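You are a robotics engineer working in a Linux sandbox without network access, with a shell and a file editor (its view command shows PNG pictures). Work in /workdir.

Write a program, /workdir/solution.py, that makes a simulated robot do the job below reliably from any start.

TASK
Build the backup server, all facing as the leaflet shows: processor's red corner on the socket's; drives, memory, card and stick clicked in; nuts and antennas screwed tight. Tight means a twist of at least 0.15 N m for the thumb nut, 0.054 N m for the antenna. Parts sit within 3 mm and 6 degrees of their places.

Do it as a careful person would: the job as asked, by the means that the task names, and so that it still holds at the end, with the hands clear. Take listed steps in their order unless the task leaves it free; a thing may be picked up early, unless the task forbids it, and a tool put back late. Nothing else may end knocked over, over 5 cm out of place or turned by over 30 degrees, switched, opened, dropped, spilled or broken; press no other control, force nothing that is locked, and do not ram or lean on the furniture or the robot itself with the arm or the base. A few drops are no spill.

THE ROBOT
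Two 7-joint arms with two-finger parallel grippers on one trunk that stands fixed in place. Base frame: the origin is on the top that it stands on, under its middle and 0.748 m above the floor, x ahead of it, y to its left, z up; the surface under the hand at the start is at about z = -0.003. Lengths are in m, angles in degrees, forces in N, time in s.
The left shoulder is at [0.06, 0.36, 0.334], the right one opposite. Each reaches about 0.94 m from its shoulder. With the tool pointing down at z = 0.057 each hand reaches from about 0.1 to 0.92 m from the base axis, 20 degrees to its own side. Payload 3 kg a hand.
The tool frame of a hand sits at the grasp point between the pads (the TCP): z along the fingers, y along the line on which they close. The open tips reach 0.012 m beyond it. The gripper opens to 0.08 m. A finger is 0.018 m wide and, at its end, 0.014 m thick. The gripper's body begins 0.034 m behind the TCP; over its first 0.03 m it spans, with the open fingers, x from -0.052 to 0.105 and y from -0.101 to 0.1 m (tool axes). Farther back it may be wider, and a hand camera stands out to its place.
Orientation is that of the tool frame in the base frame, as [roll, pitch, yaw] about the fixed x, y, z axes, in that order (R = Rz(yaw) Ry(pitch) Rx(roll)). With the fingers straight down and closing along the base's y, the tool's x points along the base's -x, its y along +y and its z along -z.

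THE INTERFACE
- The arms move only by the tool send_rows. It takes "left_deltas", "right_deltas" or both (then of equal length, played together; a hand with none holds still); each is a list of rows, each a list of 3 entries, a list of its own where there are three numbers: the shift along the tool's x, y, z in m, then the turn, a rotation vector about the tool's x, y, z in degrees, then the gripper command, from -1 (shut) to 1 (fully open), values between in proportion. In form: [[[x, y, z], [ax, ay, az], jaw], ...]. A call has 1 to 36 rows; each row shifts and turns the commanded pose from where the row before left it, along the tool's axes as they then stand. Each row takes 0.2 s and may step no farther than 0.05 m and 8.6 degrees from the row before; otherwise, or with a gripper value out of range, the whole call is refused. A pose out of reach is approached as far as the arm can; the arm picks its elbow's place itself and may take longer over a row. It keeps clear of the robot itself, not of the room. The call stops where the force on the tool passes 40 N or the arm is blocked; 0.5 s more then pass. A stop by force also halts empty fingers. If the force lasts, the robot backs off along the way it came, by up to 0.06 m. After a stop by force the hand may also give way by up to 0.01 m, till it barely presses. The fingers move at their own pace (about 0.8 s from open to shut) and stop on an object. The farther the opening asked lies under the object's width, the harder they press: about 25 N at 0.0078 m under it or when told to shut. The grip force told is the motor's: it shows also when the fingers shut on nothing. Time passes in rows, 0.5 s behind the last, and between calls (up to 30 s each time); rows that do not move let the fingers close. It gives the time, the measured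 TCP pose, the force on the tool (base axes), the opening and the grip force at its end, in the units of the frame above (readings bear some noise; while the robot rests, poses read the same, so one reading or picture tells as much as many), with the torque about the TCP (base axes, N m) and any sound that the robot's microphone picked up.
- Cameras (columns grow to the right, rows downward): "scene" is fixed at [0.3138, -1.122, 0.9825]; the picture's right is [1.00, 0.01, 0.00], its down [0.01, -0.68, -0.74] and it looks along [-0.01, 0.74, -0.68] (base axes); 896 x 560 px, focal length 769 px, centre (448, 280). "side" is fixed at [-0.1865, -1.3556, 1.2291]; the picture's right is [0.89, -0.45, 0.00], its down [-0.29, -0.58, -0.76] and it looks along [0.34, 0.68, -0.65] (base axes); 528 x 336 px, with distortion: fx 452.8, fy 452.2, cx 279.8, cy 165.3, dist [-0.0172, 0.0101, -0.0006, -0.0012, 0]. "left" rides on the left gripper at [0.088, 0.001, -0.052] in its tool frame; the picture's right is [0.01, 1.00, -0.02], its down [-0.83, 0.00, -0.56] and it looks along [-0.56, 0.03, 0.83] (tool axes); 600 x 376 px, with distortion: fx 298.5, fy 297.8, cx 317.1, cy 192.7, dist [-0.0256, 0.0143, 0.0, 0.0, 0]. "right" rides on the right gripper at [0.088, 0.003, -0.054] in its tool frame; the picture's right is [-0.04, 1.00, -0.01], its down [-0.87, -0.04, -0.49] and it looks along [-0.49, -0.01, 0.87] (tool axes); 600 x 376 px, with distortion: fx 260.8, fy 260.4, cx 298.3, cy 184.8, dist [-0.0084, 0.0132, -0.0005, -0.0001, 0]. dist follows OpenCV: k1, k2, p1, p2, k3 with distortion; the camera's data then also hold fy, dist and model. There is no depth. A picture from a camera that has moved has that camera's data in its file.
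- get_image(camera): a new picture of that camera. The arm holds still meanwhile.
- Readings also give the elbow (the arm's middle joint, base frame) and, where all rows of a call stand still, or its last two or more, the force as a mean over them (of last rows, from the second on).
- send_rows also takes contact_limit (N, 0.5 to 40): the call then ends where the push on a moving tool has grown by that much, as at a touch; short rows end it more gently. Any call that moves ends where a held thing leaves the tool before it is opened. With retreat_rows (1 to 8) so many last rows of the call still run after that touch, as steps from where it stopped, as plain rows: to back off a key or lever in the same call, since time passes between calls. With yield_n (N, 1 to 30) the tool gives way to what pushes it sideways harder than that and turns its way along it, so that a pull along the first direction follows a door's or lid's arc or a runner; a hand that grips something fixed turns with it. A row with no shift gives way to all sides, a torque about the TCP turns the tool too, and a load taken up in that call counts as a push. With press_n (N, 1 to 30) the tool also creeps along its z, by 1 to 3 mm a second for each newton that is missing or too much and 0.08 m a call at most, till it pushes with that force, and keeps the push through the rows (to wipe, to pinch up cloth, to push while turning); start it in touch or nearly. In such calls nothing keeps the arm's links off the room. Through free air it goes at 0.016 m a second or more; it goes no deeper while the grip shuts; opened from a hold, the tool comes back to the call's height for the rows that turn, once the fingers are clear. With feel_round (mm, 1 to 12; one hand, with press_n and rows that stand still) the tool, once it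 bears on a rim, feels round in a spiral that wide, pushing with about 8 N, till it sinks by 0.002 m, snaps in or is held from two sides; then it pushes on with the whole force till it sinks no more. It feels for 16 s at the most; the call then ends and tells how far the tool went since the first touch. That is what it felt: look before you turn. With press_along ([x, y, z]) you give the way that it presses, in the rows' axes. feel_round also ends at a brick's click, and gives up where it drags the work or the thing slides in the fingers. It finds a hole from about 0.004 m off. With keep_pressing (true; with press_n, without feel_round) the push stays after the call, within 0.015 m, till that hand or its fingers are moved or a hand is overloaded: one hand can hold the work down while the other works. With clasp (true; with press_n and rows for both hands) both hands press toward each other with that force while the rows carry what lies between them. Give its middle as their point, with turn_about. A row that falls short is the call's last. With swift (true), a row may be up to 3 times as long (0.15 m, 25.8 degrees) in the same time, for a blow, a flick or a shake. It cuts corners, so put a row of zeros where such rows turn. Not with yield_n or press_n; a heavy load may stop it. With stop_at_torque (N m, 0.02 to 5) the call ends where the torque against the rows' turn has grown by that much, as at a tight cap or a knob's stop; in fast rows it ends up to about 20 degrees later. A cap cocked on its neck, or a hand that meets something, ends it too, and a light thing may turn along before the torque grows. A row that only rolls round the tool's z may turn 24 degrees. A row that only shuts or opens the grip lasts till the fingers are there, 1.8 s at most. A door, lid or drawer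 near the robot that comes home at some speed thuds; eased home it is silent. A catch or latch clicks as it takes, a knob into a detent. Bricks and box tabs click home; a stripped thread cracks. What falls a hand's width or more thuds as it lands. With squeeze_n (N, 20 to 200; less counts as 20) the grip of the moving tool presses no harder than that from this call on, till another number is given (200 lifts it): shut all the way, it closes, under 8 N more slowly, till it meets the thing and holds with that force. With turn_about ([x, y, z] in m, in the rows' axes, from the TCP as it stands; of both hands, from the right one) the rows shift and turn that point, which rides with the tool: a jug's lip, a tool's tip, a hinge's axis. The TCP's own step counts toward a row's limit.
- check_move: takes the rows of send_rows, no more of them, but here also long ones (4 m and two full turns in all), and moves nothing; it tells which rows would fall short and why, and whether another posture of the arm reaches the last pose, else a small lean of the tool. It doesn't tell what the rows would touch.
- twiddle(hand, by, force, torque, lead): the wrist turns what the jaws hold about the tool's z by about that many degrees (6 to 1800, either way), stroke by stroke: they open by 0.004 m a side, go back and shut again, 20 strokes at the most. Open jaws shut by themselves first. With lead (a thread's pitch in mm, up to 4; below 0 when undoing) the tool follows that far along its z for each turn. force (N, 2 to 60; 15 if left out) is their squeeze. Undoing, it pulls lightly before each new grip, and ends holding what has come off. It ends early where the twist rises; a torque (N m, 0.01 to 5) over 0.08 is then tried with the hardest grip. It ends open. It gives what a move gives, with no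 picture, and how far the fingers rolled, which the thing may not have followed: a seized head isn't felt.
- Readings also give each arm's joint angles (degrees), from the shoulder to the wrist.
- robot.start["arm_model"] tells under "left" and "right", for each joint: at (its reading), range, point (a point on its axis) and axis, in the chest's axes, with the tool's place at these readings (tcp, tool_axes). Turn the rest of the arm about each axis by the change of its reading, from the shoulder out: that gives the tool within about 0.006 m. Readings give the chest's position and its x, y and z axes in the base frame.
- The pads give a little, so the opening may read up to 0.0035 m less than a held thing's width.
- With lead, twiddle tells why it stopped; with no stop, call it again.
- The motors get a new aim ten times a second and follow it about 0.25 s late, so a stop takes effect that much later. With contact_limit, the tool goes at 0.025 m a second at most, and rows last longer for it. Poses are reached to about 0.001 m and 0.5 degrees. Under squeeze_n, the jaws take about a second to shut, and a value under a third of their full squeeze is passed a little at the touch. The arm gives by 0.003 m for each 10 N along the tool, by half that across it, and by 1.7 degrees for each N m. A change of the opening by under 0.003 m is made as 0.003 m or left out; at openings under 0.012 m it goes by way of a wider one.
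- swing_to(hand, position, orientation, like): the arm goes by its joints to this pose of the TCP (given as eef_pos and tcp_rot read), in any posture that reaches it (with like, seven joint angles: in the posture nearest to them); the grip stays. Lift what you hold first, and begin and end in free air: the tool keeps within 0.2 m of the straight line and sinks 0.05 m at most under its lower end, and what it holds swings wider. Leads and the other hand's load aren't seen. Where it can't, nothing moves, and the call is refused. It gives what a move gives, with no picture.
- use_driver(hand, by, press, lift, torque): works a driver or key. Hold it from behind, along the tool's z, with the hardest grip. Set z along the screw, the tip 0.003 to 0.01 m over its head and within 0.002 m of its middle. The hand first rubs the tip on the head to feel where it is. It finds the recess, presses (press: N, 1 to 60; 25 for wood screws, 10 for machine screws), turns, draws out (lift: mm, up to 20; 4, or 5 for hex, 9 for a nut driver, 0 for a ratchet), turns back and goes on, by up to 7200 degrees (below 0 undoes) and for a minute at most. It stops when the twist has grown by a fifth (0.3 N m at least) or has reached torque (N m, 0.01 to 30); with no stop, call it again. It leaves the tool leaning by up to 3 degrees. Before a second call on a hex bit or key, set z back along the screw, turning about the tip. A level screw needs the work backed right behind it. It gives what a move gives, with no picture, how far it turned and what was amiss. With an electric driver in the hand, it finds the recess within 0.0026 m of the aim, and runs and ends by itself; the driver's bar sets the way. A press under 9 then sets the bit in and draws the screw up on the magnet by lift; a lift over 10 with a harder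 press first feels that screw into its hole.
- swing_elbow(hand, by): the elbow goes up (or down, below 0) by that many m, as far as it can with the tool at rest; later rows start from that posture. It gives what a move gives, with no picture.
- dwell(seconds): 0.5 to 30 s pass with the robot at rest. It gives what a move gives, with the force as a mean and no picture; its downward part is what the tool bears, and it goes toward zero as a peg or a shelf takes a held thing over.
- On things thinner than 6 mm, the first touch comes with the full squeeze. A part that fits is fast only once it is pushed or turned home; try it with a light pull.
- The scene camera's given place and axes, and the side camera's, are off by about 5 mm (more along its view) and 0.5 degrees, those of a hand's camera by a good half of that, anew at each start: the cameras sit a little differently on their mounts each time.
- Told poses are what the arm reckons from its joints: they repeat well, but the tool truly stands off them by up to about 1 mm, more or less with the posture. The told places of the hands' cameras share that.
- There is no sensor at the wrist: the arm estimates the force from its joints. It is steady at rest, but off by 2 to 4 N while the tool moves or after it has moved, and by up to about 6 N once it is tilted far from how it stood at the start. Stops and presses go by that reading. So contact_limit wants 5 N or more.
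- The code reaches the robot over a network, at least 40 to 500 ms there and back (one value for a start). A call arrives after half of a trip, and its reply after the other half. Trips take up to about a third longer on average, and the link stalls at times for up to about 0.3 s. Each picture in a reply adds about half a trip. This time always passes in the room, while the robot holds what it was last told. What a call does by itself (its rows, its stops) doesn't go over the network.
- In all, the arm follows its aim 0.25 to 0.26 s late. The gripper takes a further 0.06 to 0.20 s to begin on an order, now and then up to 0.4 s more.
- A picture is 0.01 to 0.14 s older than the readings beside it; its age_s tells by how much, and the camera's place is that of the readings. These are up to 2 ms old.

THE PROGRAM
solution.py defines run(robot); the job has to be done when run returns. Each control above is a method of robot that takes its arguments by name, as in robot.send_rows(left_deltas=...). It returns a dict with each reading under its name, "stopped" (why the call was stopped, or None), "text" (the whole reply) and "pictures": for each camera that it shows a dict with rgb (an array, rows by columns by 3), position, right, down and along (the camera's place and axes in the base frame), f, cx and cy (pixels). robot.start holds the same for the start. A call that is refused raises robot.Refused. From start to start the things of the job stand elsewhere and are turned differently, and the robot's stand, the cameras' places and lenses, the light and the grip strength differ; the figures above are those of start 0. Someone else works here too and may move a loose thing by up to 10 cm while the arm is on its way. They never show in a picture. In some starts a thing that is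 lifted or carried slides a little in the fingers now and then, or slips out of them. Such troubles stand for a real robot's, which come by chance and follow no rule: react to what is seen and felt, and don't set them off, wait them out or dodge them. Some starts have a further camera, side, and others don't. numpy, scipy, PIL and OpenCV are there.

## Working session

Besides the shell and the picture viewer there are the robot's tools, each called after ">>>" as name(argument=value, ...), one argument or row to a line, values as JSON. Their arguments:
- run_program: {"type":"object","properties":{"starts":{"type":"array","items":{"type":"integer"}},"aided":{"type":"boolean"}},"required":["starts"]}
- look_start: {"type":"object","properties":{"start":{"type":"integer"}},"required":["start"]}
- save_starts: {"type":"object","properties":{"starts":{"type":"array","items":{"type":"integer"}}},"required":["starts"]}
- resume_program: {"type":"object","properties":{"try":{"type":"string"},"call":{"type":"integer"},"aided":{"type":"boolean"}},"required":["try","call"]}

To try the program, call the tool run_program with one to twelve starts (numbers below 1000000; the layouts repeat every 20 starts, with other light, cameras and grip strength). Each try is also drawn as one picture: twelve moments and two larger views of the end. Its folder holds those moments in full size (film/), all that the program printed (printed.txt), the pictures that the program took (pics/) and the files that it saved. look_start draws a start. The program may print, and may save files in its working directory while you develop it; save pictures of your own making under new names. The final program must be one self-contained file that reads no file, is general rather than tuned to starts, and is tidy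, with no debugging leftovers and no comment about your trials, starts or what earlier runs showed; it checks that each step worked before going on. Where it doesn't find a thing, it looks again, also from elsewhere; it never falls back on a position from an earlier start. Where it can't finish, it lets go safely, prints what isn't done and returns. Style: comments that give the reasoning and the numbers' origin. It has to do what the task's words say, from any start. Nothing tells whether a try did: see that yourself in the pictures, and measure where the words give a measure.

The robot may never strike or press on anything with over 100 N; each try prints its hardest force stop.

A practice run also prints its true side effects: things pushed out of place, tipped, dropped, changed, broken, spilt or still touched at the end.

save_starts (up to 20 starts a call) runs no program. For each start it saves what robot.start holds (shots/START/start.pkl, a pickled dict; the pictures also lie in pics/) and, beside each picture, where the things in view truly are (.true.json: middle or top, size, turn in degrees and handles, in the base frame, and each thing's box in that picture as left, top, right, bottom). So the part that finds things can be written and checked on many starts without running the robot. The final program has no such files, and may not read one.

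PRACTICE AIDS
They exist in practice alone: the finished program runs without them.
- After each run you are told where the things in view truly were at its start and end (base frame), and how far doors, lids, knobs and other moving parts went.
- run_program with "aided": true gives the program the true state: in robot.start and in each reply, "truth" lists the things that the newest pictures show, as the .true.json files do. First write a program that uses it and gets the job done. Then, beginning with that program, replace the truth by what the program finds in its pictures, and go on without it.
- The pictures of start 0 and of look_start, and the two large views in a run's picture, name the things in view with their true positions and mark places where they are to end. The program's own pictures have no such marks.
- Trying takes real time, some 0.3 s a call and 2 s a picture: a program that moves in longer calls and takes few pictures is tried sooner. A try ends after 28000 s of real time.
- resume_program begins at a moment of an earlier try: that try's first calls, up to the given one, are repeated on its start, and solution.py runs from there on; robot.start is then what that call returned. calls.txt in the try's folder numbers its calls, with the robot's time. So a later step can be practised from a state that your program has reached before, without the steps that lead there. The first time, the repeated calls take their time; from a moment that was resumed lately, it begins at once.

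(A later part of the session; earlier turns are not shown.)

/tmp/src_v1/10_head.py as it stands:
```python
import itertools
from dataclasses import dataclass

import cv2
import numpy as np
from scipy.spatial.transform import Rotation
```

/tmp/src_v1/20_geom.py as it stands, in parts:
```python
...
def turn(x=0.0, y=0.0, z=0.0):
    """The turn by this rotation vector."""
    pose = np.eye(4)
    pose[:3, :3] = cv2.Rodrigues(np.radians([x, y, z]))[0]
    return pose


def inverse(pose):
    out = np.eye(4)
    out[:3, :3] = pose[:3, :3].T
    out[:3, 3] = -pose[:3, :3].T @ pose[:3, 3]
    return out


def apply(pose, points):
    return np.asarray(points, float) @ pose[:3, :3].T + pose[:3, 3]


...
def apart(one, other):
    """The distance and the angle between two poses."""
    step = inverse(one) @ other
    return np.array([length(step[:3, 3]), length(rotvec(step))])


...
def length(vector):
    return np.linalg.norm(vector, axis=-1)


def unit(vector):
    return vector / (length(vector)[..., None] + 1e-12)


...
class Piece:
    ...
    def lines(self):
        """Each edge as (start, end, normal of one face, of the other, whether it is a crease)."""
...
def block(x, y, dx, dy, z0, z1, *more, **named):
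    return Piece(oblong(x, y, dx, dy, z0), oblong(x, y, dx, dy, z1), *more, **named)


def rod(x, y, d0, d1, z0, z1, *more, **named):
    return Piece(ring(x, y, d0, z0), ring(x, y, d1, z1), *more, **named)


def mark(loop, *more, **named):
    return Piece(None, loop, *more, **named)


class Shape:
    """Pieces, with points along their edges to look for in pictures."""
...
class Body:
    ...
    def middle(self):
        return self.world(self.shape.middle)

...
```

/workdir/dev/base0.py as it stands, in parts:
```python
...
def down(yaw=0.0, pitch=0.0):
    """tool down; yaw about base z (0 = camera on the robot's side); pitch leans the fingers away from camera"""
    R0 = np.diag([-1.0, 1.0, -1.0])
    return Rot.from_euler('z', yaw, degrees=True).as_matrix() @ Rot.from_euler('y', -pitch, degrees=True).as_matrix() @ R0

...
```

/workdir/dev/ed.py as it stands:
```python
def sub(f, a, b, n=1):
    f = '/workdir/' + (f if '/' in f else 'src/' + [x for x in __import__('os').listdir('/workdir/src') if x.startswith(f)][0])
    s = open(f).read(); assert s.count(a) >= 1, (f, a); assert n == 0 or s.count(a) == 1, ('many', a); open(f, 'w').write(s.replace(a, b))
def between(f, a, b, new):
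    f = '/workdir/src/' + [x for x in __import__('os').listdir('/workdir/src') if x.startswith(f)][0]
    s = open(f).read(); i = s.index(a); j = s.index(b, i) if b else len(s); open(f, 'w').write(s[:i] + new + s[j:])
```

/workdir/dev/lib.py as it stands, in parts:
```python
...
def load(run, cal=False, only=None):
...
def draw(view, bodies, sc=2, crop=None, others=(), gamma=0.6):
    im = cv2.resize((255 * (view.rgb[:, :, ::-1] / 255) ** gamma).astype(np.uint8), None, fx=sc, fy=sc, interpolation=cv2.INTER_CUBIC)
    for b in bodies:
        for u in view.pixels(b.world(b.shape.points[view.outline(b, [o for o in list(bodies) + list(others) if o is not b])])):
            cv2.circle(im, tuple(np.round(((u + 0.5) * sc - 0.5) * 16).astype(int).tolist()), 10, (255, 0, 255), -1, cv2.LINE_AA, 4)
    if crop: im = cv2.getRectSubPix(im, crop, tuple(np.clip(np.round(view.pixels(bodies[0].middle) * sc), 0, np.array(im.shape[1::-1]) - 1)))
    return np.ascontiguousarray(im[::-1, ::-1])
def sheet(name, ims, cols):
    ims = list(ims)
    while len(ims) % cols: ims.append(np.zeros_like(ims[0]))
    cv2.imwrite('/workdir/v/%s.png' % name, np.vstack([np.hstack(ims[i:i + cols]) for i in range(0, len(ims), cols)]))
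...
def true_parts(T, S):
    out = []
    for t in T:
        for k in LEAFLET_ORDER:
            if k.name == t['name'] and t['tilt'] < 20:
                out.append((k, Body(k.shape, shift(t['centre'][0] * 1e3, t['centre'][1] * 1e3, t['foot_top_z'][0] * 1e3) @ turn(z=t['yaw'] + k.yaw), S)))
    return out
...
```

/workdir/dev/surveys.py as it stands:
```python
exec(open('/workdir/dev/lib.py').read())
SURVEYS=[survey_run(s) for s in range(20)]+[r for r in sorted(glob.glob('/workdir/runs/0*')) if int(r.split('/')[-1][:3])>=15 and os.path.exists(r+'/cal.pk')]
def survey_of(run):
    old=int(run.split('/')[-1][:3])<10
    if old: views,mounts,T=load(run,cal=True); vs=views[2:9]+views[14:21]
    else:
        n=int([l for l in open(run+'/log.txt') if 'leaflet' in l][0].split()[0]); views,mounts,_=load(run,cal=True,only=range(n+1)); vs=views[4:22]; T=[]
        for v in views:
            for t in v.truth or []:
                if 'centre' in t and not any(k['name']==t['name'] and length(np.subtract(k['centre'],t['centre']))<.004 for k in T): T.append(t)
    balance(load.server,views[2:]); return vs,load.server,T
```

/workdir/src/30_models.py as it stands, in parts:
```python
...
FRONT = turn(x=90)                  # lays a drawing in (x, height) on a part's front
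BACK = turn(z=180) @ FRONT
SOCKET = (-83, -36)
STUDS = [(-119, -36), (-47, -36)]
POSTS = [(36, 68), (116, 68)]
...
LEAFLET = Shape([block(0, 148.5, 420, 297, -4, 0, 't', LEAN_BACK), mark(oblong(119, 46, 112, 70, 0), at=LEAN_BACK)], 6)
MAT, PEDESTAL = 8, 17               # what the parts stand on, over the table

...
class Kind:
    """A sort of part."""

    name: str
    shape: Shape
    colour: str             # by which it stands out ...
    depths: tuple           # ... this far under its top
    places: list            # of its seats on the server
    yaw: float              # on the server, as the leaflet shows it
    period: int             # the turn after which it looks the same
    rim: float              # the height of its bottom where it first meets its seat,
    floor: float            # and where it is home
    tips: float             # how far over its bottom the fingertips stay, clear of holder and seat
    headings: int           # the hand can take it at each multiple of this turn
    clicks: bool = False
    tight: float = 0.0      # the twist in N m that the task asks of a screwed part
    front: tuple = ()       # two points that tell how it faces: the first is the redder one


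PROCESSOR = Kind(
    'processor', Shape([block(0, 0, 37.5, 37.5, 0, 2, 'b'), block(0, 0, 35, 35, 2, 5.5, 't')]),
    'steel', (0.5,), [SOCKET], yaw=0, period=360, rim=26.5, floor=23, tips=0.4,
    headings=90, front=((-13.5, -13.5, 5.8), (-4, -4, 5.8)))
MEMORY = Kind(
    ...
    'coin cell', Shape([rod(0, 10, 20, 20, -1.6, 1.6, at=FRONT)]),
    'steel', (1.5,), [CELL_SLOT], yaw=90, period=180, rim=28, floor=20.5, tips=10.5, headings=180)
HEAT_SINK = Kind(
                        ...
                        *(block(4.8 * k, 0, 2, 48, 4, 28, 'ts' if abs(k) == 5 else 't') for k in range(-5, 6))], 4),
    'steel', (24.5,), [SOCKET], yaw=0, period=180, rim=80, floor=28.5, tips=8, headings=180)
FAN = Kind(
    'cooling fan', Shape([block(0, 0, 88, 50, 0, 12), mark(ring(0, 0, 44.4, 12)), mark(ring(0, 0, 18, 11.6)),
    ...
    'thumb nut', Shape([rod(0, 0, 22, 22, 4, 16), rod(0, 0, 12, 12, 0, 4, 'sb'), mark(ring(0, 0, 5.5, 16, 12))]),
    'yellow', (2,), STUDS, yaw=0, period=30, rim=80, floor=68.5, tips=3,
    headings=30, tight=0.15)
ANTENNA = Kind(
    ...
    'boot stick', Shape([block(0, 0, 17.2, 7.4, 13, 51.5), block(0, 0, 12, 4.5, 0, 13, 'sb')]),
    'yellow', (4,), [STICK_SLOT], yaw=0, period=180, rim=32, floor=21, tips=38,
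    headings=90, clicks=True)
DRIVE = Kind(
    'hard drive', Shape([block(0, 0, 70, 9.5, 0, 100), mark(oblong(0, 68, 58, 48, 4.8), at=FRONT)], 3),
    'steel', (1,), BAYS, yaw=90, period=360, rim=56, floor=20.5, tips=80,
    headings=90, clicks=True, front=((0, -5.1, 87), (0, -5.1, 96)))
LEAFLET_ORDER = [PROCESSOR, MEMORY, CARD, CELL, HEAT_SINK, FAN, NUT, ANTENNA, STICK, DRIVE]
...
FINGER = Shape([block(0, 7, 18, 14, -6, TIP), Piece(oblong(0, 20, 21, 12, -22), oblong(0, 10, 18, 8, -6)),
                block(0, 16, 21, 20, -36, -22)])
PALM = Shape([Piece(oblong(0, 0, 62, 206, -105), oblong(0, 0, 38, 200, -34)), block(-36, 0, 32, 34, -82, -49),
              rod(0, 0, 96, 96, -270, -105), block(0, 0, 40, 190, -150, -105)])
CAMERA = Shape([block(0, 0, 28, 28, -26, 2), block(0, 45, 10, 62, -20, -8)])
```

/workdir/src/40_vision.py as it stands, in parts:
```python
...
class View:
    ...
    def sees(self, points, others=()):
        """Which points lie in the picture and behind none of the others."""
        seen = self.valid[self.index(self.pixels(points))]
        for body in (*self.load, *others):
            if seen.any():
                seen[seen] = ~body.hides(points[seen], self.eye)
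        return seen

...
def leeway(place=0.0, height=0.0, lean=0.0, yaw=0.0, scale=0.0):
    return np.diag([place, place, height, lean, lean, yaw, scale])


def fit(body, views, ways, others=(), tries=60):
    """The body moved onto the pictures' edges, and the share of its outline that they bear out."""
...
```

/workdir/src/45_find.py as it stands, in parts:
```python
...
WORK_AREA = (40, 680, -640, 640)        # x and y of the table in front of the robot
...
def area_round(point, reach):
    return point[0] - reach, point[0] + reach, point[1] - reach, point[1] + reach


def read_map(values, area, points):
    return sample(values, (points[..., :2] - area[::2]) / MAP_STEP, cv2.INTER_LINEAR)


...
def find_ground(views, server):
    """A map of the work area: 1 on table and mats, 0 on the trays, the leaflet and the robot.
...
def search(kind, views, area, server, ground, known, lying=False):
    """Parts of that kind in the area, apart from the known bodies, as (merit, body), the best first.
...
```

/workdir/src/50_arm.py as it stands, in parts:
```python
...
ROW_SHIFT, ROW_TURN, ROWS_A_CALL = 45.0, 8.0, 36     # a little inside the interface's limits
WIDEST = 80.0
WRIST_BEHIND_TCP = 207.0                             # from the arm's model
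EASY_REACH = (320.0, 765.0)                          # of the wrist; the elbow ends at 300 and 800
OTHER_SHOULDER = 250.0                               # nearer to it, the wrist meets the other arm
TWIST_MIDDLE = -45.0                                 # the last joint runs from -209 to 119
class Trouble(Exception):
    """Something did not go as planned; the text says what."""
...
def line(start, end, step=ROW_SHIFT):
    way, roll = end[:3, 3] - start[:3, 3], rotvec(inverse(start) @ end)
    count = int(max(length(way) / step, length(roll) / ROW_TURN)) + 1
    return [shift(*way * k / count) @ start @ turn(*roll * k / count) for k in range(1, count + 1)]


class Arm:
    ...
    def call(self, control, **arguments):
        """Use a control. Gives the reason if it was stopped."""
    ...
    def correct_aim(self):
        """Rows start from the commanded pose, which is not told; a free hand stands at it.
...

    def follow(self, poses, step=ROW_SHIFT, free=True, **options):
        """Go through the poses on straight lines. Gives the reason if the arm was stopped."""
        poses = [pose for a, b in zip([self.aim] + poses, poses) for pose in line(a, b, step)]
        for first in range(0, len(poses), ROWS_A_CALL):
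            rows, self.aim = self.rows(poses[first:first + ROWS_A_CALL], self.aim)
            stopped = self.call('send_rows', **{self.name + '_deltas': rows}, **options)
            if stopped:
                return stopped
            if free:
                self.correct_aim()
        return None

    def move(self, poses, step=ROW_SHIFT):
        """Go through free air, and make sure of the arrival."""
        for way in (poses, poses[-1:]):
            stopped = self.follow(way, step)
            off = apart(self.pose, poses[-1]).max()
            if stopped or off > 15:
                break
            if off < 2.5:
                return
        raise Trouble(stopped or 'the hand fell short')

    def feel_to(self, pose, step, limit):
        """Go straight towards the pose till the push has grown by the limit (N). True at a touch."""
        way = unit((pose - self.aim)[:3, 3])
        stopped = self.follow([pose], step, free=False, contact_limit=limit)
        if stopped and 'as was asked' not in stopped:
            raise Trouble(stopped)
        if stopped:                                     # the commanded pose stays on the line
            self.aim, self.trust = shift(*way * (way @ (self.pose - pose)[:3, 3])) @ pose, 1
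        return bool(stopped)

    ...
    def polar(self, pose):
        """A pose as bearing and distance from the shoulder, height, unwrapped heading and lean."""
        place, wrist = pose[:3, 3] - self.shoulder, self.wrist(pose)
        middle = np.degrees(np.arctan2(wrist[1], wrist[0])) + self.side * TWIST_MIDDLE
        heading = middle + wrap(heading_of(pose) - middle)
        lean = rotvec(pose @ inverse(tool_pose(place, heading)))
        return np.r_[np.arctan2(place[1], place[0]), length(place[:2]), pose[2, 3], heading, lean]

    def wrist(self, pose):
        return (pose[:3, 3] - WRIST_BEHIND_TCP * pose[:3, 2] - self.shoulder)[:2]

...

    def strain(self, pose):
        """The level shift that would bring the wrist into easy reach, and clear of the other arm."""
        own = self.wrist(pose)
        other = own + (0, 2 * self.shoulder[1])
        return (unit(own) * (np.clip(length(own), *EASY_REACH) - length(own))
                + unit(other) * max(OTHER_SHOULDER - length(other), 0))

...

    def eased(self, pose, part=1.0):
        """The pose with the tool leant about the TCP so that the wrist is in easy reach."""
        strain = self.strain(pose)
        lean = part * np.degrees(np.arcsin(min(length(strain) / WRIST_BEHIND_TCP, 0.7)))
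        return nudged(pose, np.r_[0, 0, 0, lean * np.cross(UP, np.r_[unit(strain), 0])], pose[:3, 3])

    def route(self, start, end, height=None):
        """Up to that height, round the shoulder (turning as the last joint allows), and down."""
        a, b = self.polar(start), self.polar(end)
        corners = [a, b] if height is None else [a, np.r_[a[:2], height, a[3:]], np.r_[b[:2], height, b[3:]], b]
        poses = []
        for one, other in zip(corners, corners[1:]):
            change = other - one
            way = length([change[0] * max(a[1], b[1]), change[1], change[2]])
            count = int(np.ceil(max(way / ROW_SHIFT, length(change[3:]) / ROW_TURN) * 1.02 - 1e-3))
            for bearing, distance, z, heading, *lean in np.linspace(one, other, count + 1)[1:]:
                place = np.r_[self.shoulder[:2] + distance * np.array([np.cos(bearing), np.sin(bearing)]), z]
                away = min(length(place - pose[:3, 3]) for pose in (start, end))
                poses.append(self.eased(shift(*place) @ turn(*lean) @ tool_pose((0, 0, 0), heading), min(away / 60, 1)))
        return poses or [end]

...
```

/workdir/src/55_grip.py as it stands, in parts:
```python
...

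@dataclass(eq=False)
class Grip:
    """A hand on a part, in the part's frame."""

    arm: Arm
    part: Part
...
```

```bash
cd /workdir && rm -rf /tmp/src_v2 && cp -r src /tmp/src_v2 && cat > /tmp/e.py <<'E'
exec(open('/workdir/dev/ed.py').read())
# ---- models
sub('30',"BACK = turn(z=180) @ FRONT\n","""BACK = turn(z=180) @ FRONT
UPRIGHT, FLAT, ON_EDGE, UPSIDE_DOWN = (turn(),), (FRONT, BACK), (turn(y=90), turn(y=-90)), (turn(x=180),)
""")
sub('30',"MAT, PEDESTAL = 8, 17               #","MAT, PEDESTAL = 8.4, 17.6           #")
sub('30',"\n\n\n@dataclass(eq=False)\nclass Kind","\nHOLDER_TOP = 30                     # of the tallest holder on a mat\n\n\n@dataclass(eq=False)\nclass Kind")
sub('30',"    clicks: bool = False\n","    fallen: tuple = FLAT    # how else it may lie\n    clicks: bool = False\n")
sub('30',"""Shape([block(0, 0, 37.5, 37.5, 0, 2, 'b'), block(0, 0, 35, 35, 2, 5.5, 't')]),""","""Shape([block(0, 0, 37.5, 37.5, 0, 2, 'b'), block(0, 0, 34.8, 34.8, 2, 5.2, 'tb'),
                        mark([(-17, -17, 5.2), (-5, -17, 5.2), (-17, -5, 5.2)])]),""")
sub('30',"    headings=90, front=((-13.5","    headings=90, fallen=UPSIDE_DOWN, front=((-13.5")
sub('30',"tips=10.5, headings=180)","tips=10.5, headings=90)")
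sub('30',"floor=28.5, tips=8, headings=180)","floor=28.5, tips=8,\n    headings=180, fallen=FLAT + UPSIDE_DOWN)")
sub('30',"floor=68.5, tips=3,\n    headings=30,","floor=68.5, tips=5,\n    headings=30, fallen=FLAT + UPSIDE_DOWN,")
sub('30',"tips=38,\n    headings=90,","tips=38,\n    headings=90, fallen=FLAT + ON_EDGE,")
sub('30',"tips=80,\n    headings=90,","tips=80,\n    headings=90, fallen=FLAT + ON_EDGE,")
sub('30',"block(0, 16, 21, 20, -36, -22)])","block(0, 20, 27, 28, -36, -24)])")
sub('30',"CAMERA = Shape([block(0, 0, 28, 28, -26, 2), block(0, 45, 10, 62, -20, -8)])","CAMERA = Shape([block(0, 0, 28, 28, -26, 2), block(0, 45, 10, 62, -20, -8)])\nCOLUMN = Shape([rod(0, 0, 160, 160, -340, 60)])         # under a shoulder; the robot keeps the hands off it")
# ---- arm
sub('50',"""WRIST_BEHIND_TCP = 207.0                             # from the arm's model
EASY_REACH = (320.0, 765.0)                          # of the wrist; the elbow ends at 300 and 800
""","""WRIST_BEHIND_TCP, WRIST_CRANK = 207.0, 88.0          # from the arm's model
NEAREST = 320.0                                      # of the wrist to the shoulder; the elbow ends at 300
EASY_STRETCH, FULL_STRETCH = 690.0, 718.0            # from the shoulder to the forearm's end
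""")
between('50',"    def follow(","    def move(",'''    def follow(self, poses, step=ROW_SHIFT, free=True, **options):
        """Go through the poses on straight lines. Gives the reason if the arm was stopped."""
        poses = [pose for a, b in zip([self.aim] + poses, poses) for pose in line(a, b, step)]
        for first in range(0, len(poses), ROWS_A_CALL):
            if first and (apart(self.aim, poses[first - 1]) > (4, 0.5)).any():
                return 'the hand fell short'
            rows, aim = self.rows(poses[first:first + ROWS_A_CALL], self.aim)
            stopped = self.call('send_rows', **{self.name + '_deltas': rows}, **options)
            if stopped:
                return stopped
            self.aim = aim
            if free:
                self.correct_aim()
        return None

''')
sub('50',"""        if stopped and 'as was asked' not in stopped:
            raise Trouble(stopped)
        if stopped:                                     # the commanded pose stays on the line
""","""        if stopped and 'the force on the tool' not in stopped:      # a hard touch may pass 40 N for a moment
            raise Trouble(stopped)
        if stopped and 'as was asked' in stopped:                   # the commanded pose stays on the line
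""")
between('50',"    def strain(","    def eased(",'''    def stretch(self, pose):
        """The distance from the shoulder to the forearm's end, which is cranked off the tool's axis."""
        x, y, z = apply(inverse(pose), self.shoulder)
        return np.hypot(np.hypot(x, y) - WRIST_CRANK, z + WRIST_BEHIND_TCP)

    def strain(self, pose):
        """The level shift that would bring the wrist into easy reach, and clear of the other arm."""
        own = self.wrist(pose)
        other = own + (0, 2 * self.shoulder[1])
        return (unit(own) * (max(NEAREST - length(own), 0) - max(self.stretch(pose) - EASY_STRETCH, 0))
                + unit(other) * max(OTHER_SHOULDER - length(other), 0))

    def effort(self, pose):
        """A cost that grows towards the limits of elbow and last joint."""
        if self.stretch(pose) > FULL_STRETCH:
            return np.inf
        distance, twist = length(self.wrist(pose)), abs(self.twist(pose))
        return (2 * length(self.strain(pose)) + 3 * max(0, 285 - distance)
                + 0.02 * distance + 0.03 * twist + 2 * max(0, twist - 130))

''')
sub('50','''    def route(self, start, end, height=None):
        """Up to that height, round the shoulder (turning as the last joint allows), and down."""
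        a, b = self.polar(start), self.polar(end)
        corners = [a, b] if height is None else [a, np.r_[a[:2], height, a[3:]], np.r_[b[:2], height, b[3:]], b]
''','''    def route(self, start, end, height=0.0):
        """Up to that height at least, round the shoulder (turning as the last joint allows), and down."""
        a, b = self.polar(start), self.polar(end)
        corners = [a, *(np.r_[over[:2], max(over[2], height), over[3:]] for over in (a, b)), b]
''')
E
python3 /tmp/e.py; cat > /tmp/t.py <<'E'
exec(open('/workdir/dev/surveys.py').read())
vs,B,T=survey_of('/workdir/runs/016_start31'); G=find_ground(vs,B)
b=[b for k,b in true_parts(T,B.scale) if k is PROCESSOR][0]
print(fit(b,vs,leeway(1.5,.4,0,4))[1],[(round(m,2),x.middle.round(),np.round(x.note,2)) for m,x in search(PROCESSOR,vs,area_round(b.middle,60),B,G,[B])][:3])
ims=[draw(v,[b],2,(200,160)) for v in vs if v.sees(b.corners).all()]
sheet('a',ims[:6],6)
D=pickle.load(open('/tmp/maps.pk','rb')); o=[]
for rgb,g,P,C in D:
    d=cv2.distanceTransform(g,cv2.DIST_L2,3)*2; o.append(round(float(min(read_map(d,WORK_AREA,np.array(C)[None])[0]))))
print(o)
E
python3 /tmp/t.py
```

```text
0.4558351016238192 [(np.float64(0.43), array([222., 137.,  13.]), array([0.55, 0.43])), (np.float64(0.34), array([220., 135.,   7.]), array([0.41, 0.34])), (np.float64(0.23), array([215., 135.,  -2.]), array([0.29, 0.24]))]
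[52, 62, 76, 86, 81, 58, 42, 73, 74, 44, 56, 38, 71, 84, 55, 73, 67, 67, 81, 48, 58, 81, 82, 42, 37, 82, 48]
```

View /workdir/v/a.png

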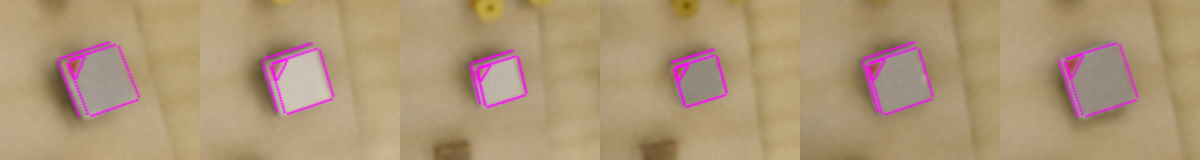

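```bash
cd /workdir && diff -rq src /tmp/src_v2; grep -n "def stretch\|COLUMN\|HOLDER_TOP\|fallen" src/*.py | cut -c1-110
```

```text
Files src/30_models.py and /tmp/src_v2/30_models.py differ
Files src/50_arm.py and /tmp/src_v2/50_arm.py differ
src/30_models.py:51:HOLDER_TOP = 30                     # of the tallest holder on a mat
src/30_models.py:69:    fallen: tuple = FLAT    # how else it may lie
src/30_models.py:79:    headings=90, fallen=UPSIDE_DOWN, front=((-13.5, -13.5, 5.8), (-4, -4, 5.8)))
src/30_models.py:96:    headings=180, fallen=FLAT + UPSIDE_DOWN)
src/30_models.py:104:    headings=30, fallen=FLAT + UPSIDE_DOWN, tight=0.15)
src/30_models.py:112:    headings=90, fallen=FLAT + ON_EDGE, clicks=True)
src/30_models.py:116:    headings=90, fallen=FLAT + ON_EDGE, clicks=True, front=((0, -5.1, 87), (0, -5.1, 96))
src/30_models.py:127:COLUMN = Shape([rod(0, 0, 160, 160, -340, 60)])         # under a shoulder; the robot kee
src/50_arm.py:159:    def stretch(self, pose):
```

```bash
cd /workdir && wc -l src/*.py && cat src/10_head.py src/20_geom.py src/30_models.py
```

```text
    6 src/10_head.py
  206 src/20_geom.py
  127 src/30_models.py
  232 src/40_vision.py
  223 src/45_find.py
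  220 src/50_arm.py
  127 src/55_grip.py
  532 src/60_job.py
 1673 total
import itertools
from dataclasses import dataclass, replace

import cv2
import numpy as np
from scipy.spatial.transform import Rotation

# ---------------------------------------------------------------------------------------------
# Poses (4 x 4, millimetres and degrees) and shapes
# ---------------------------------------------------------------------------------------------

UP = np.array([0.0, 0.0, 1.0])


def shift(x=0.0, y=0.0, z=0.0):
    pose = np.eye(4)
    pose[:3, 3] = x, y, z
    return pose


def turn(x=0.0, y=0.0, z=0.0):
    """The turn by this rotation vector."""
    pose = np.eye(4)
    pose[:3, :3] = cv2.Rodrigues(np.radians([x, y, z]))[0]
    return pose


def inverse(pose):
    out = np.eye(4)
    out[:3, :3] = pose[:3, :3].T
    out[:3, 3] = -pose[:3, :3].T @ pose[:3, 3]
    return out


def apply(pose, points):
    return np.asarray(points, float) @ pose[:3, :3].T + pose[:3, 3]


def rotvec(pose):
    return Rotation.from_matrix(pose[:3, :3]).as_rotvec(degrees=True)


def nudged(pose, step, about):
    """The pose shifted by step[:3] and turned by step[3:6] round a point, in the outer axes."""
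    return shift(*(about + step[:3])) @ turn(*step[3:6]) @ shift(*-about) @ pose


def spun(pose, angle):
    """The pose turned where it is, about the vertical."""
    return nudged(pose, np.r_[0, 0, 0, angle * UP], pose[:3, 3])


def apart(one, other):
    """The distance and the angle between two poses."""
    step = inverse(one) @ other
    return np.array([length(step[:3, 3]), length(rotvec(step))])


def yaw_of(pose):
    return np.degrees(np.arctan2(pose[1, 0], pose[0, 0]))


def lean_of(pose):
    return np.degrees(np.arccos(np.clip(pose[2, 2], -1, 1)))


def wrap(angle, period=360.0):
    return (angle + period / 2) % period - period / 2


def length(vector):
    return np.linalg.norm(vector, axis=-1)


def unit(vector):
    return vector / (length(vector)[..., None] + 1e-12)


def oblong(x, y, dx, dy, z):
    return np.array([[x + a * dx / 2, y + b * dy / 2, z] for a, b in ((-1, -1), (1, -1), (1, 1), (-1, 1))])


def ring(x, y, diameter, z, corners=24):
    angle = np.arange(corners) * 2 * np.pi / corners
    return np.c_[x + diameter / 2 * np.cos(angle), y + diameter / 2 * np.sin(angle), np.full(corners, z)]


class Piece:
    """A convex prism between two loops, or (without the lower loop) a flat mark on a face.

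    `edges` names those that show well in a picture: t(op), s(ides), b(ottom).
    """

    def __init__(self, lower, upper, edges='tsb', at=np.eye(4)):
        self.upper = apply(at, upper)
        self.lower = None if lower is None else apply(at, lower)
        self.edges = edges
        self.normal = at[:3, 2]
        self.round = len(upper) > 8
        if lower is not None:
            self.sides = unit(np.cross(np.roll(self.lower, -1, 0) - self.lower, self.upper - self.lower))

    def lines(self):
        """Each edge as (start, end, normal of one face, of the other, whether it is a crease)."""
        count = len(self.upper)
        for i in range(count):
            j = (i + 1) % count
            side = self.normal if self.lower is None else self.sides[i]
            if 't' in self.edges:
                yield self.upper[i], self.upper[j], self.normal, side, True
            if self.lower is not None and 'b' in self.edges:
                yield self.lower[i], self.lower[j], -self.normal, side, True
            if self.lower is not None and 's' in self.edges:
                yield self.lower[i], self.upper[i], self.sides[i - 1], side, not self.round

    def frame(self):
        """Points at most 6 mm apart on all edges: two convex pieces cannot meet between them."""
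        lower, upper = (loop[::3 if self.round else 1] for loop in (self.lower, self.upper))
        ends = zip(np.vstack([lower, upper, lower]), np.vstack([np.roll(lower, 1, 0), np.roll(upper, 1, 0), upper]))
        return np.vstack([np.linspace(a, b, int(length(b - a) / 6) + 1, endpoint=False) for a, b in ends])

    def planes(self):
        """Rows (n, d) with n . x < d inside; a third of a round piece's sides is enough for that."""
        pick = slice(None, None, 3 if self.round else 1)
        normals = np.vstack([self.normal, -self.normal, self.sides[pick]])
        points = np.vstack([self.upper[0], self.lower[0], self.lower[pick]])
        return np.c_[normals, (normals * points).sum(1)]


def block(x, y, dx, dy, z0, z1, *more, **named):
    return Piece(oblong(x, y, dx, dy, z0), oblong(x, y, dx, dy, z1), *more, **named)


def rod(x, y, d0, d1, z0, z1, *more, **named):
    return Piece(ring(x, y, d0, z0), ring(x, y, d1, z1), *more, **named)


def mark(loop, *more, **named):
    return Piece(None, loop, *more, **named)


class Shape:
    """Pieces, with points along their edges to look for in pictures."""

    def __init__(self, pieces, spacing=2.0):
        self.pieces = pieces
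        rows = []
        for a, b, one, other, crease in (line for piece in pieces for line in piece.lines()):
            count = max(1, round(length(b - a) / spacing))
            for part in (np.arange(count) + 1) / (count + 1):
                rows.append(np.r_[a + (b - a) * part, unit(b - a), one, other, crease, length(b - a) / count])
        rows = np.array(rows).reshape(-1, 14)
        self.points, self.along, self.one, self.other = (rows[:, i:i + 3] for i in (0, 3, 6, 9))
        self.crease, self.share = rows[:, 12] > 0, rows[:, 13]
        planes = [piece.planes() for piece in pieces if piece.lower is not None]
        self.planes = np.vstack(planes)
        self.first = np.cumsum([0] + [len(p) for p in planes[:-1]])
        self.corners = np.vstack([loop for p in pieces if p.lower is not None for loop in (p.lower, p.upper)])
        self.frame = np.vstack([piece.frame() for piece in pieces if piece.lower is not None])
        self.low, self.high = self.corners.min(0), self.corners.max(0)
        self.middle, self.radius = (self.low + self.high) / 2, length(self.high - self.low) / 2

    def distance(self, points):
        """How far each point is outside; beside an edge it is somewhat farther than that."""
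        outside = points @ self.planes[:, :3].T - self.planes[:, 3]
        return np.maximum.reduceat(outside, self.first, axis=-1).min(-1)

    def hides(self, points, eye):
        """Whether a piece lies between each point and the eye (all in the shape's frame)."""
        outside = points @ self.planes[:, :3].T - self.planes[:, 3]
        closing = outside - (self.planes[:, :3] @ eye - self.planes[:, 3])
        crossing = outside / np.where(np.abs(closing) < 1e-9, 1e-9, closing)
        enters = np.maximum.reduceat(np.where(closing > -1e-9, crossing, 0), self.first, axis=1)
        leaves = np.minimum.reduceat(np.where(closing > -1e-9, 1, crossing), self.first, axis=1)
        return (np.maximum(enters, 0) < np.minimum(leaves, 1)).any(1)


class Body:
    """A shape of some size at some pose."""

    def __init__(self, shape, pose, scale=1.0):
        self.shape, self.pose, self.scale = shape, pose, scale

    def at(self, pose):
        return Body(self.shape, pose, self.scale)

    def world(self, points):
        return apply(self.pose, np.asarray(points, float) * self.scale)

    def local(self, points):
        return apply(inverse(self.pose), points) / self.scale

    @property
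    def middle(self):
        return self.world(self.shape.middle)

    @property
    def corners(self):
        return self.world(self.shape.corners)

    def hides(self, points, eye):
        return self.shape.hides(self.local(points), self.local(eye))

    def distance(self, points):
        return self.shape.distance(self.local(points)) * self.scale

    def gap(self, other):
        """The free room between two bodies; beyond 30 mm only roughly."""
        rough = length(self.middle - other.middle) - self.shape.radius * self.scale - other.shape.radius * other.scale
        if rough > 30:
            return rough
        return min(a.distance(b.world(b.shape.frame)).min() for a, b in ((self, other), (other, self)))


# ---------------------------------------------------------------------------------------------
# The kit. Sizes are those of the parts at a tray length of 280 mm; the common scale is measured.
# A part stands on its origin, is thinnest along its y, and shows its label or chip towards -y.
# ---------------------------------------------------------------------------------------------

FRONT = turn(x=90)                  # lays a drawing in (x, height) on a part's front
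BACK = turn(z=180) @ FRONT
UPRIGHT, FLAT, ON_EDGE, UPSIDE_DOWN = (turn(),), (FRONT, BACK), (turn(y=90), turn(y=-90)), (turn(x=180),)
SOCKET = (-83, -36)
STUDS = [(-119, -36), (-47, -36)]
POSTS = [(36, 68), (116, 68)]
MEMORY_SLOTS = [(-83, 54), (-83, 24)]
BAYS = [(34, -4), (62, -4), (90, -4), (118, -4)]
CARD_SLOT, CELL_SLOT, STICK_SLOT = (-12, 40), (-12, -50), (76, -66)
PRINT_TOP = 19


def slot(place, outer, mouth, top, edges):
    return [block(*place, *outer, PRINT_TOP, top, edges=edges), mark(oblong(*place, *mouth, top))]


def server_pieces():
    pieces = [block(0, 0, 280, 174, 0, 16, edges=''), block(0, 0, 270, 164, 16, PRINT_TOP, edges='t'),
              block(76, -4, 107.6, 81.7, PRINT_TOP, 56, edges='ts'),
              block(*SOCKET, 47.4, 47.4, PRINT_TOP, 23, edges='b')]
    pieces += [mark(oblong(*bay, 10.5, 71, 56)) for bay in BAYS]
    for place in MEMORY_SLOTS:
        pieces += slot(place, (77, 12), (68.6, 3.6), 29, 'tsb')
    pieces += slot(CARD_SLOT, (12, 63), (3.7, 54.7), 29, 'ts')
    pieces += slot(CELL_SLOT, (11.8, 29), (4.2, 21.2), 28, 'ts')
    pieces += slot(STICK_SLOT, (19, 11.4), (12.6, 5), 32, 'ts')
    for angle in (0, 90, 180, 270):
        corner = shift(*SOCKET) @ turn(z=angle)
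        pieces += [block(side * 18, 21.5, 11.5, 4.4, 23, 26.5, edges='', at=corner) for side in (-1, 1)]
        wall = [(23.7, 23.7), (12.2, 23.7), (12.2, 19.3), (19.3, 19.3), (19.3, 12.2), (23.7, 12.2)]
        pieces.append(mark([(x, y, 26.5) for x, y in wall], at=corner))
    for stud, post in zip(STUDS, POSTS):
        pieces += [rod(*stud, 5, 5, PRINT_TOP, 80, edges=''), rod(*post, 10, 5, PRINT_TOP, 39, edges='')]
    return pieces


SERVER = Shape(server_pieces(), 3.0)
TRAY = Shape(SERVER.pieces[:2])

# An A3 sheet that leans back by 30 degrees, with the dark view from above in its lowest row.
LEAN_BACK = turn(z=-90) @ turn(x=60)
LEAFLET = Shape([block(0, 148.5, 420, 297, -4, 0, 't', LEAN_BACK), mark(oblong(119, 46, 112, 70, 0), at=LEAN_BACK)], 6)
MAT, PEDESTAL = 8.4, 17.6           # what the parts stand on, over the table
HOLDER_TOP = 30                     # of the tallest holder on a mat


@dataclass(eq=False)
class Kind:
    """A sort of part."""

    name: str
    shape: Shape
    colour: str             # by which it stands out ...
    depths: tuple           # ... this far under its top
    places: list            # of its seats on the server
    yaw: float              # on the server, as the leaflet shows it
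    period: int             # the turn after which it looks the same
    rim: float              # the height of its bottom where it first meets its seat,
    floor: float            # and where it is home
    tips: float             # how far over its bottom the fingertips stay, clear of holder and seat
    headings: int           # the hand can take it at each multiple of this turn
    fallen: tuple = FLAT    # how else it may lie
    clicks: bool = False
    tight: float = 0.0      # the twist in N m that the task asks of a screwed part
    front: tuple = ()       # two points that tell how it faces: the first is the redder one


PROCESSOR = Kind(
    'processor', Shape([block(0, 0, 37.5, 37.5, 0, 2, 'b'), block(0, 0, 34.8, 34.8, 2, 5.2, 'tb'),
                        mark([(-17, -17, 5.2), (-5, -17, 5.2), (-17, -5, 5.2)])]),
    'steel', (0.5,), [SOCKET], yaw=0, period=360, rim=26.5, floor=23, tips=0.4,
    headings=90, fallen=UPSIDE_DOWN, front=((-13.5, -13.5, 5.8), (-4, -4, 5.8)))
MEMORY = Kind(
    'memory module', Shape([block(0, 0, 68, 3, 0, 32), *(mark(oblong(x, 19.8, 12.2, 14.5, 1.6), at=face)
                                                         for x in (-24, -8, 8, 24) for face in (FRONT, BACK))], 3),
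    'teal', (1.5,), MEMORY_SLOTS, yaw=0, period=180, rim=29, floor=21, tips=13,
    headings=90, clicks=True)
CARD = Kind(
    'network card', Shape([block(0, 0, 54, 3, 0, 48), block(0, 27, 25.5, 23, 1.5, 4, 't', FRONT)]),
    'red', (3,), [CARD_SLOT], yaw=90, period=360, rim=29, floor=21, tips=27,
    headings=90, clicks=True, front=((20, -1.8, 30), (0, -4.3, 30)))
CELL = Kind(
    'coin cell', Shape([rod(0, 10, 20, 20, -1.6, 1.6, at=FRONT)]),
    'steel', (1.5,), [CELL_SLOT], yaw=90, period=180, rim=28, floor=20.5, tips=10.5, headings=90)
HEAT_SINK = Kind(
    'heat sink', Shape([block(0, 0, 88, 48, 0, 4), *(mark(ring(x, 0, 6.8, 4, 12)) for x in (-36, 36)),
                        *(block(4.8 * k, 0, 2, 48, 4, 28, 'ts' if abs(k) == 5 else 't') for k in range(-5, 6))], 4),
    'steel', (24.5,), [SOCKET], yaw=0, period=180, rim=80, floor=28.5, tips=8,
    headings=180, fallen=FLAT + UPSIDE_DOWN)
FAN = Kind(
    'cooling fan', Shape([block(0, 0, 88, 50, 0, 12), mark(ring(0, 0, 44.4, 12)), mark(ring(0, 0, 18, 11.6)),
                          *(mark(ring(x, 0, 7, 12, 12)) for x in (-36, 36))], 3),
    'black', (1,), [SOCKET], yaw=0, period=180, rim=80, floor=56.5, tips=2, headings=180)
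NUT = Kind(
    'thumb nut', Shape([rod(0, 0, 22, 22, 4, 16), rod(0, 0, 12, 12, 0, 4, 'sb'), mark(ring(0, 0, 5.5, 16, 12))]),
    'yellow', (2,), STUDS, yaw=0, period=30, rim=80, floor=68.5, tips=5,
    headings=30, fallen=FLAT + UPSIDE_DOWN, tight=0.15)
ANTENNA = Kind(
    'antenna', Shape([rod(0, 0, 12, 8, 14, 100, 'ts'), rod(0, 0, 12, 12, 0, 14, 'sb')], 4),
    'black', (8, 60), POSTS, yaw=0, period=30, rim=39, floor=30.3, tips=78,
    headings=30, tight=0.054)
STICK = Kind(
    'boot stick', Shape([block(0, 0, 17.2, 7.4, 13, 51.5), block(0, 0, 12, 4.5, 0, 13, 'sb')]),
    'yellow', (4,), [STICK_SLOT], yaw=0, period=180, rim=32, floor=21, tips=38,
    headings=90, fallen=FLAT + ON_EDGE, clicks=True)
DRIVE = Kind(
    'hard drive', Shape([block(0, 0, 70, 9.5, 0, 100), mark(oblong(0, 68, 58, 48, 4.8), at=FRONT)], 3),
    'steel', (1,), BAYS, yaw=90, period=360, rim=56, floor=20.5, tips=80,
    headings=90, fallen=FLAT + ON_EDGE, clicks=True, front=((0, -5.1, 87), (0, -5.1, 96)))
LEAFLET_ORDER = [PROCESSOR, MEMORY, CARD, CELL, HEAT_SINK, FAN, NUT, ANTENNA, STICK, DRIVE]
PLAINEST_FIRST = [FAN, HEAT_SINK, MEMORY, DRIVE, CARD, STICK, ANTENNA, PROCESSOR, NUT, CELL]

# The hand in the tool's frame (a finger from its pad outwards), and its camera in its own.
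TIP = 12
FINGER = Shape([block(0, 7, 18, 14, -6, TIP), Piece(oblong(0, 20, 21, 12, -22), oblong(0, 10, 18, 8, -6)),
                block(0, 20, 27, 28, -36, -24)])
PALM = Shape([Piece(oblong(0, 0, 62, 206, -105), oblong(0, 0, 38, 200, -34)), block(-36, 0, 32, 34, -82, -49),
              rod(0, 0, 96, 96, -270, -105), block(0, 0, 40, 190, -150, -105)])
CAMERA = Shape([block(0, 0, 28, 28, -26, 2), block(0, 45, 10, 62, -20, -8)])
COLUMN = Shape([rod(0, 0, 160, 160, -340, 60)])         # under a shoulder; the robot keeps the hands off it
```

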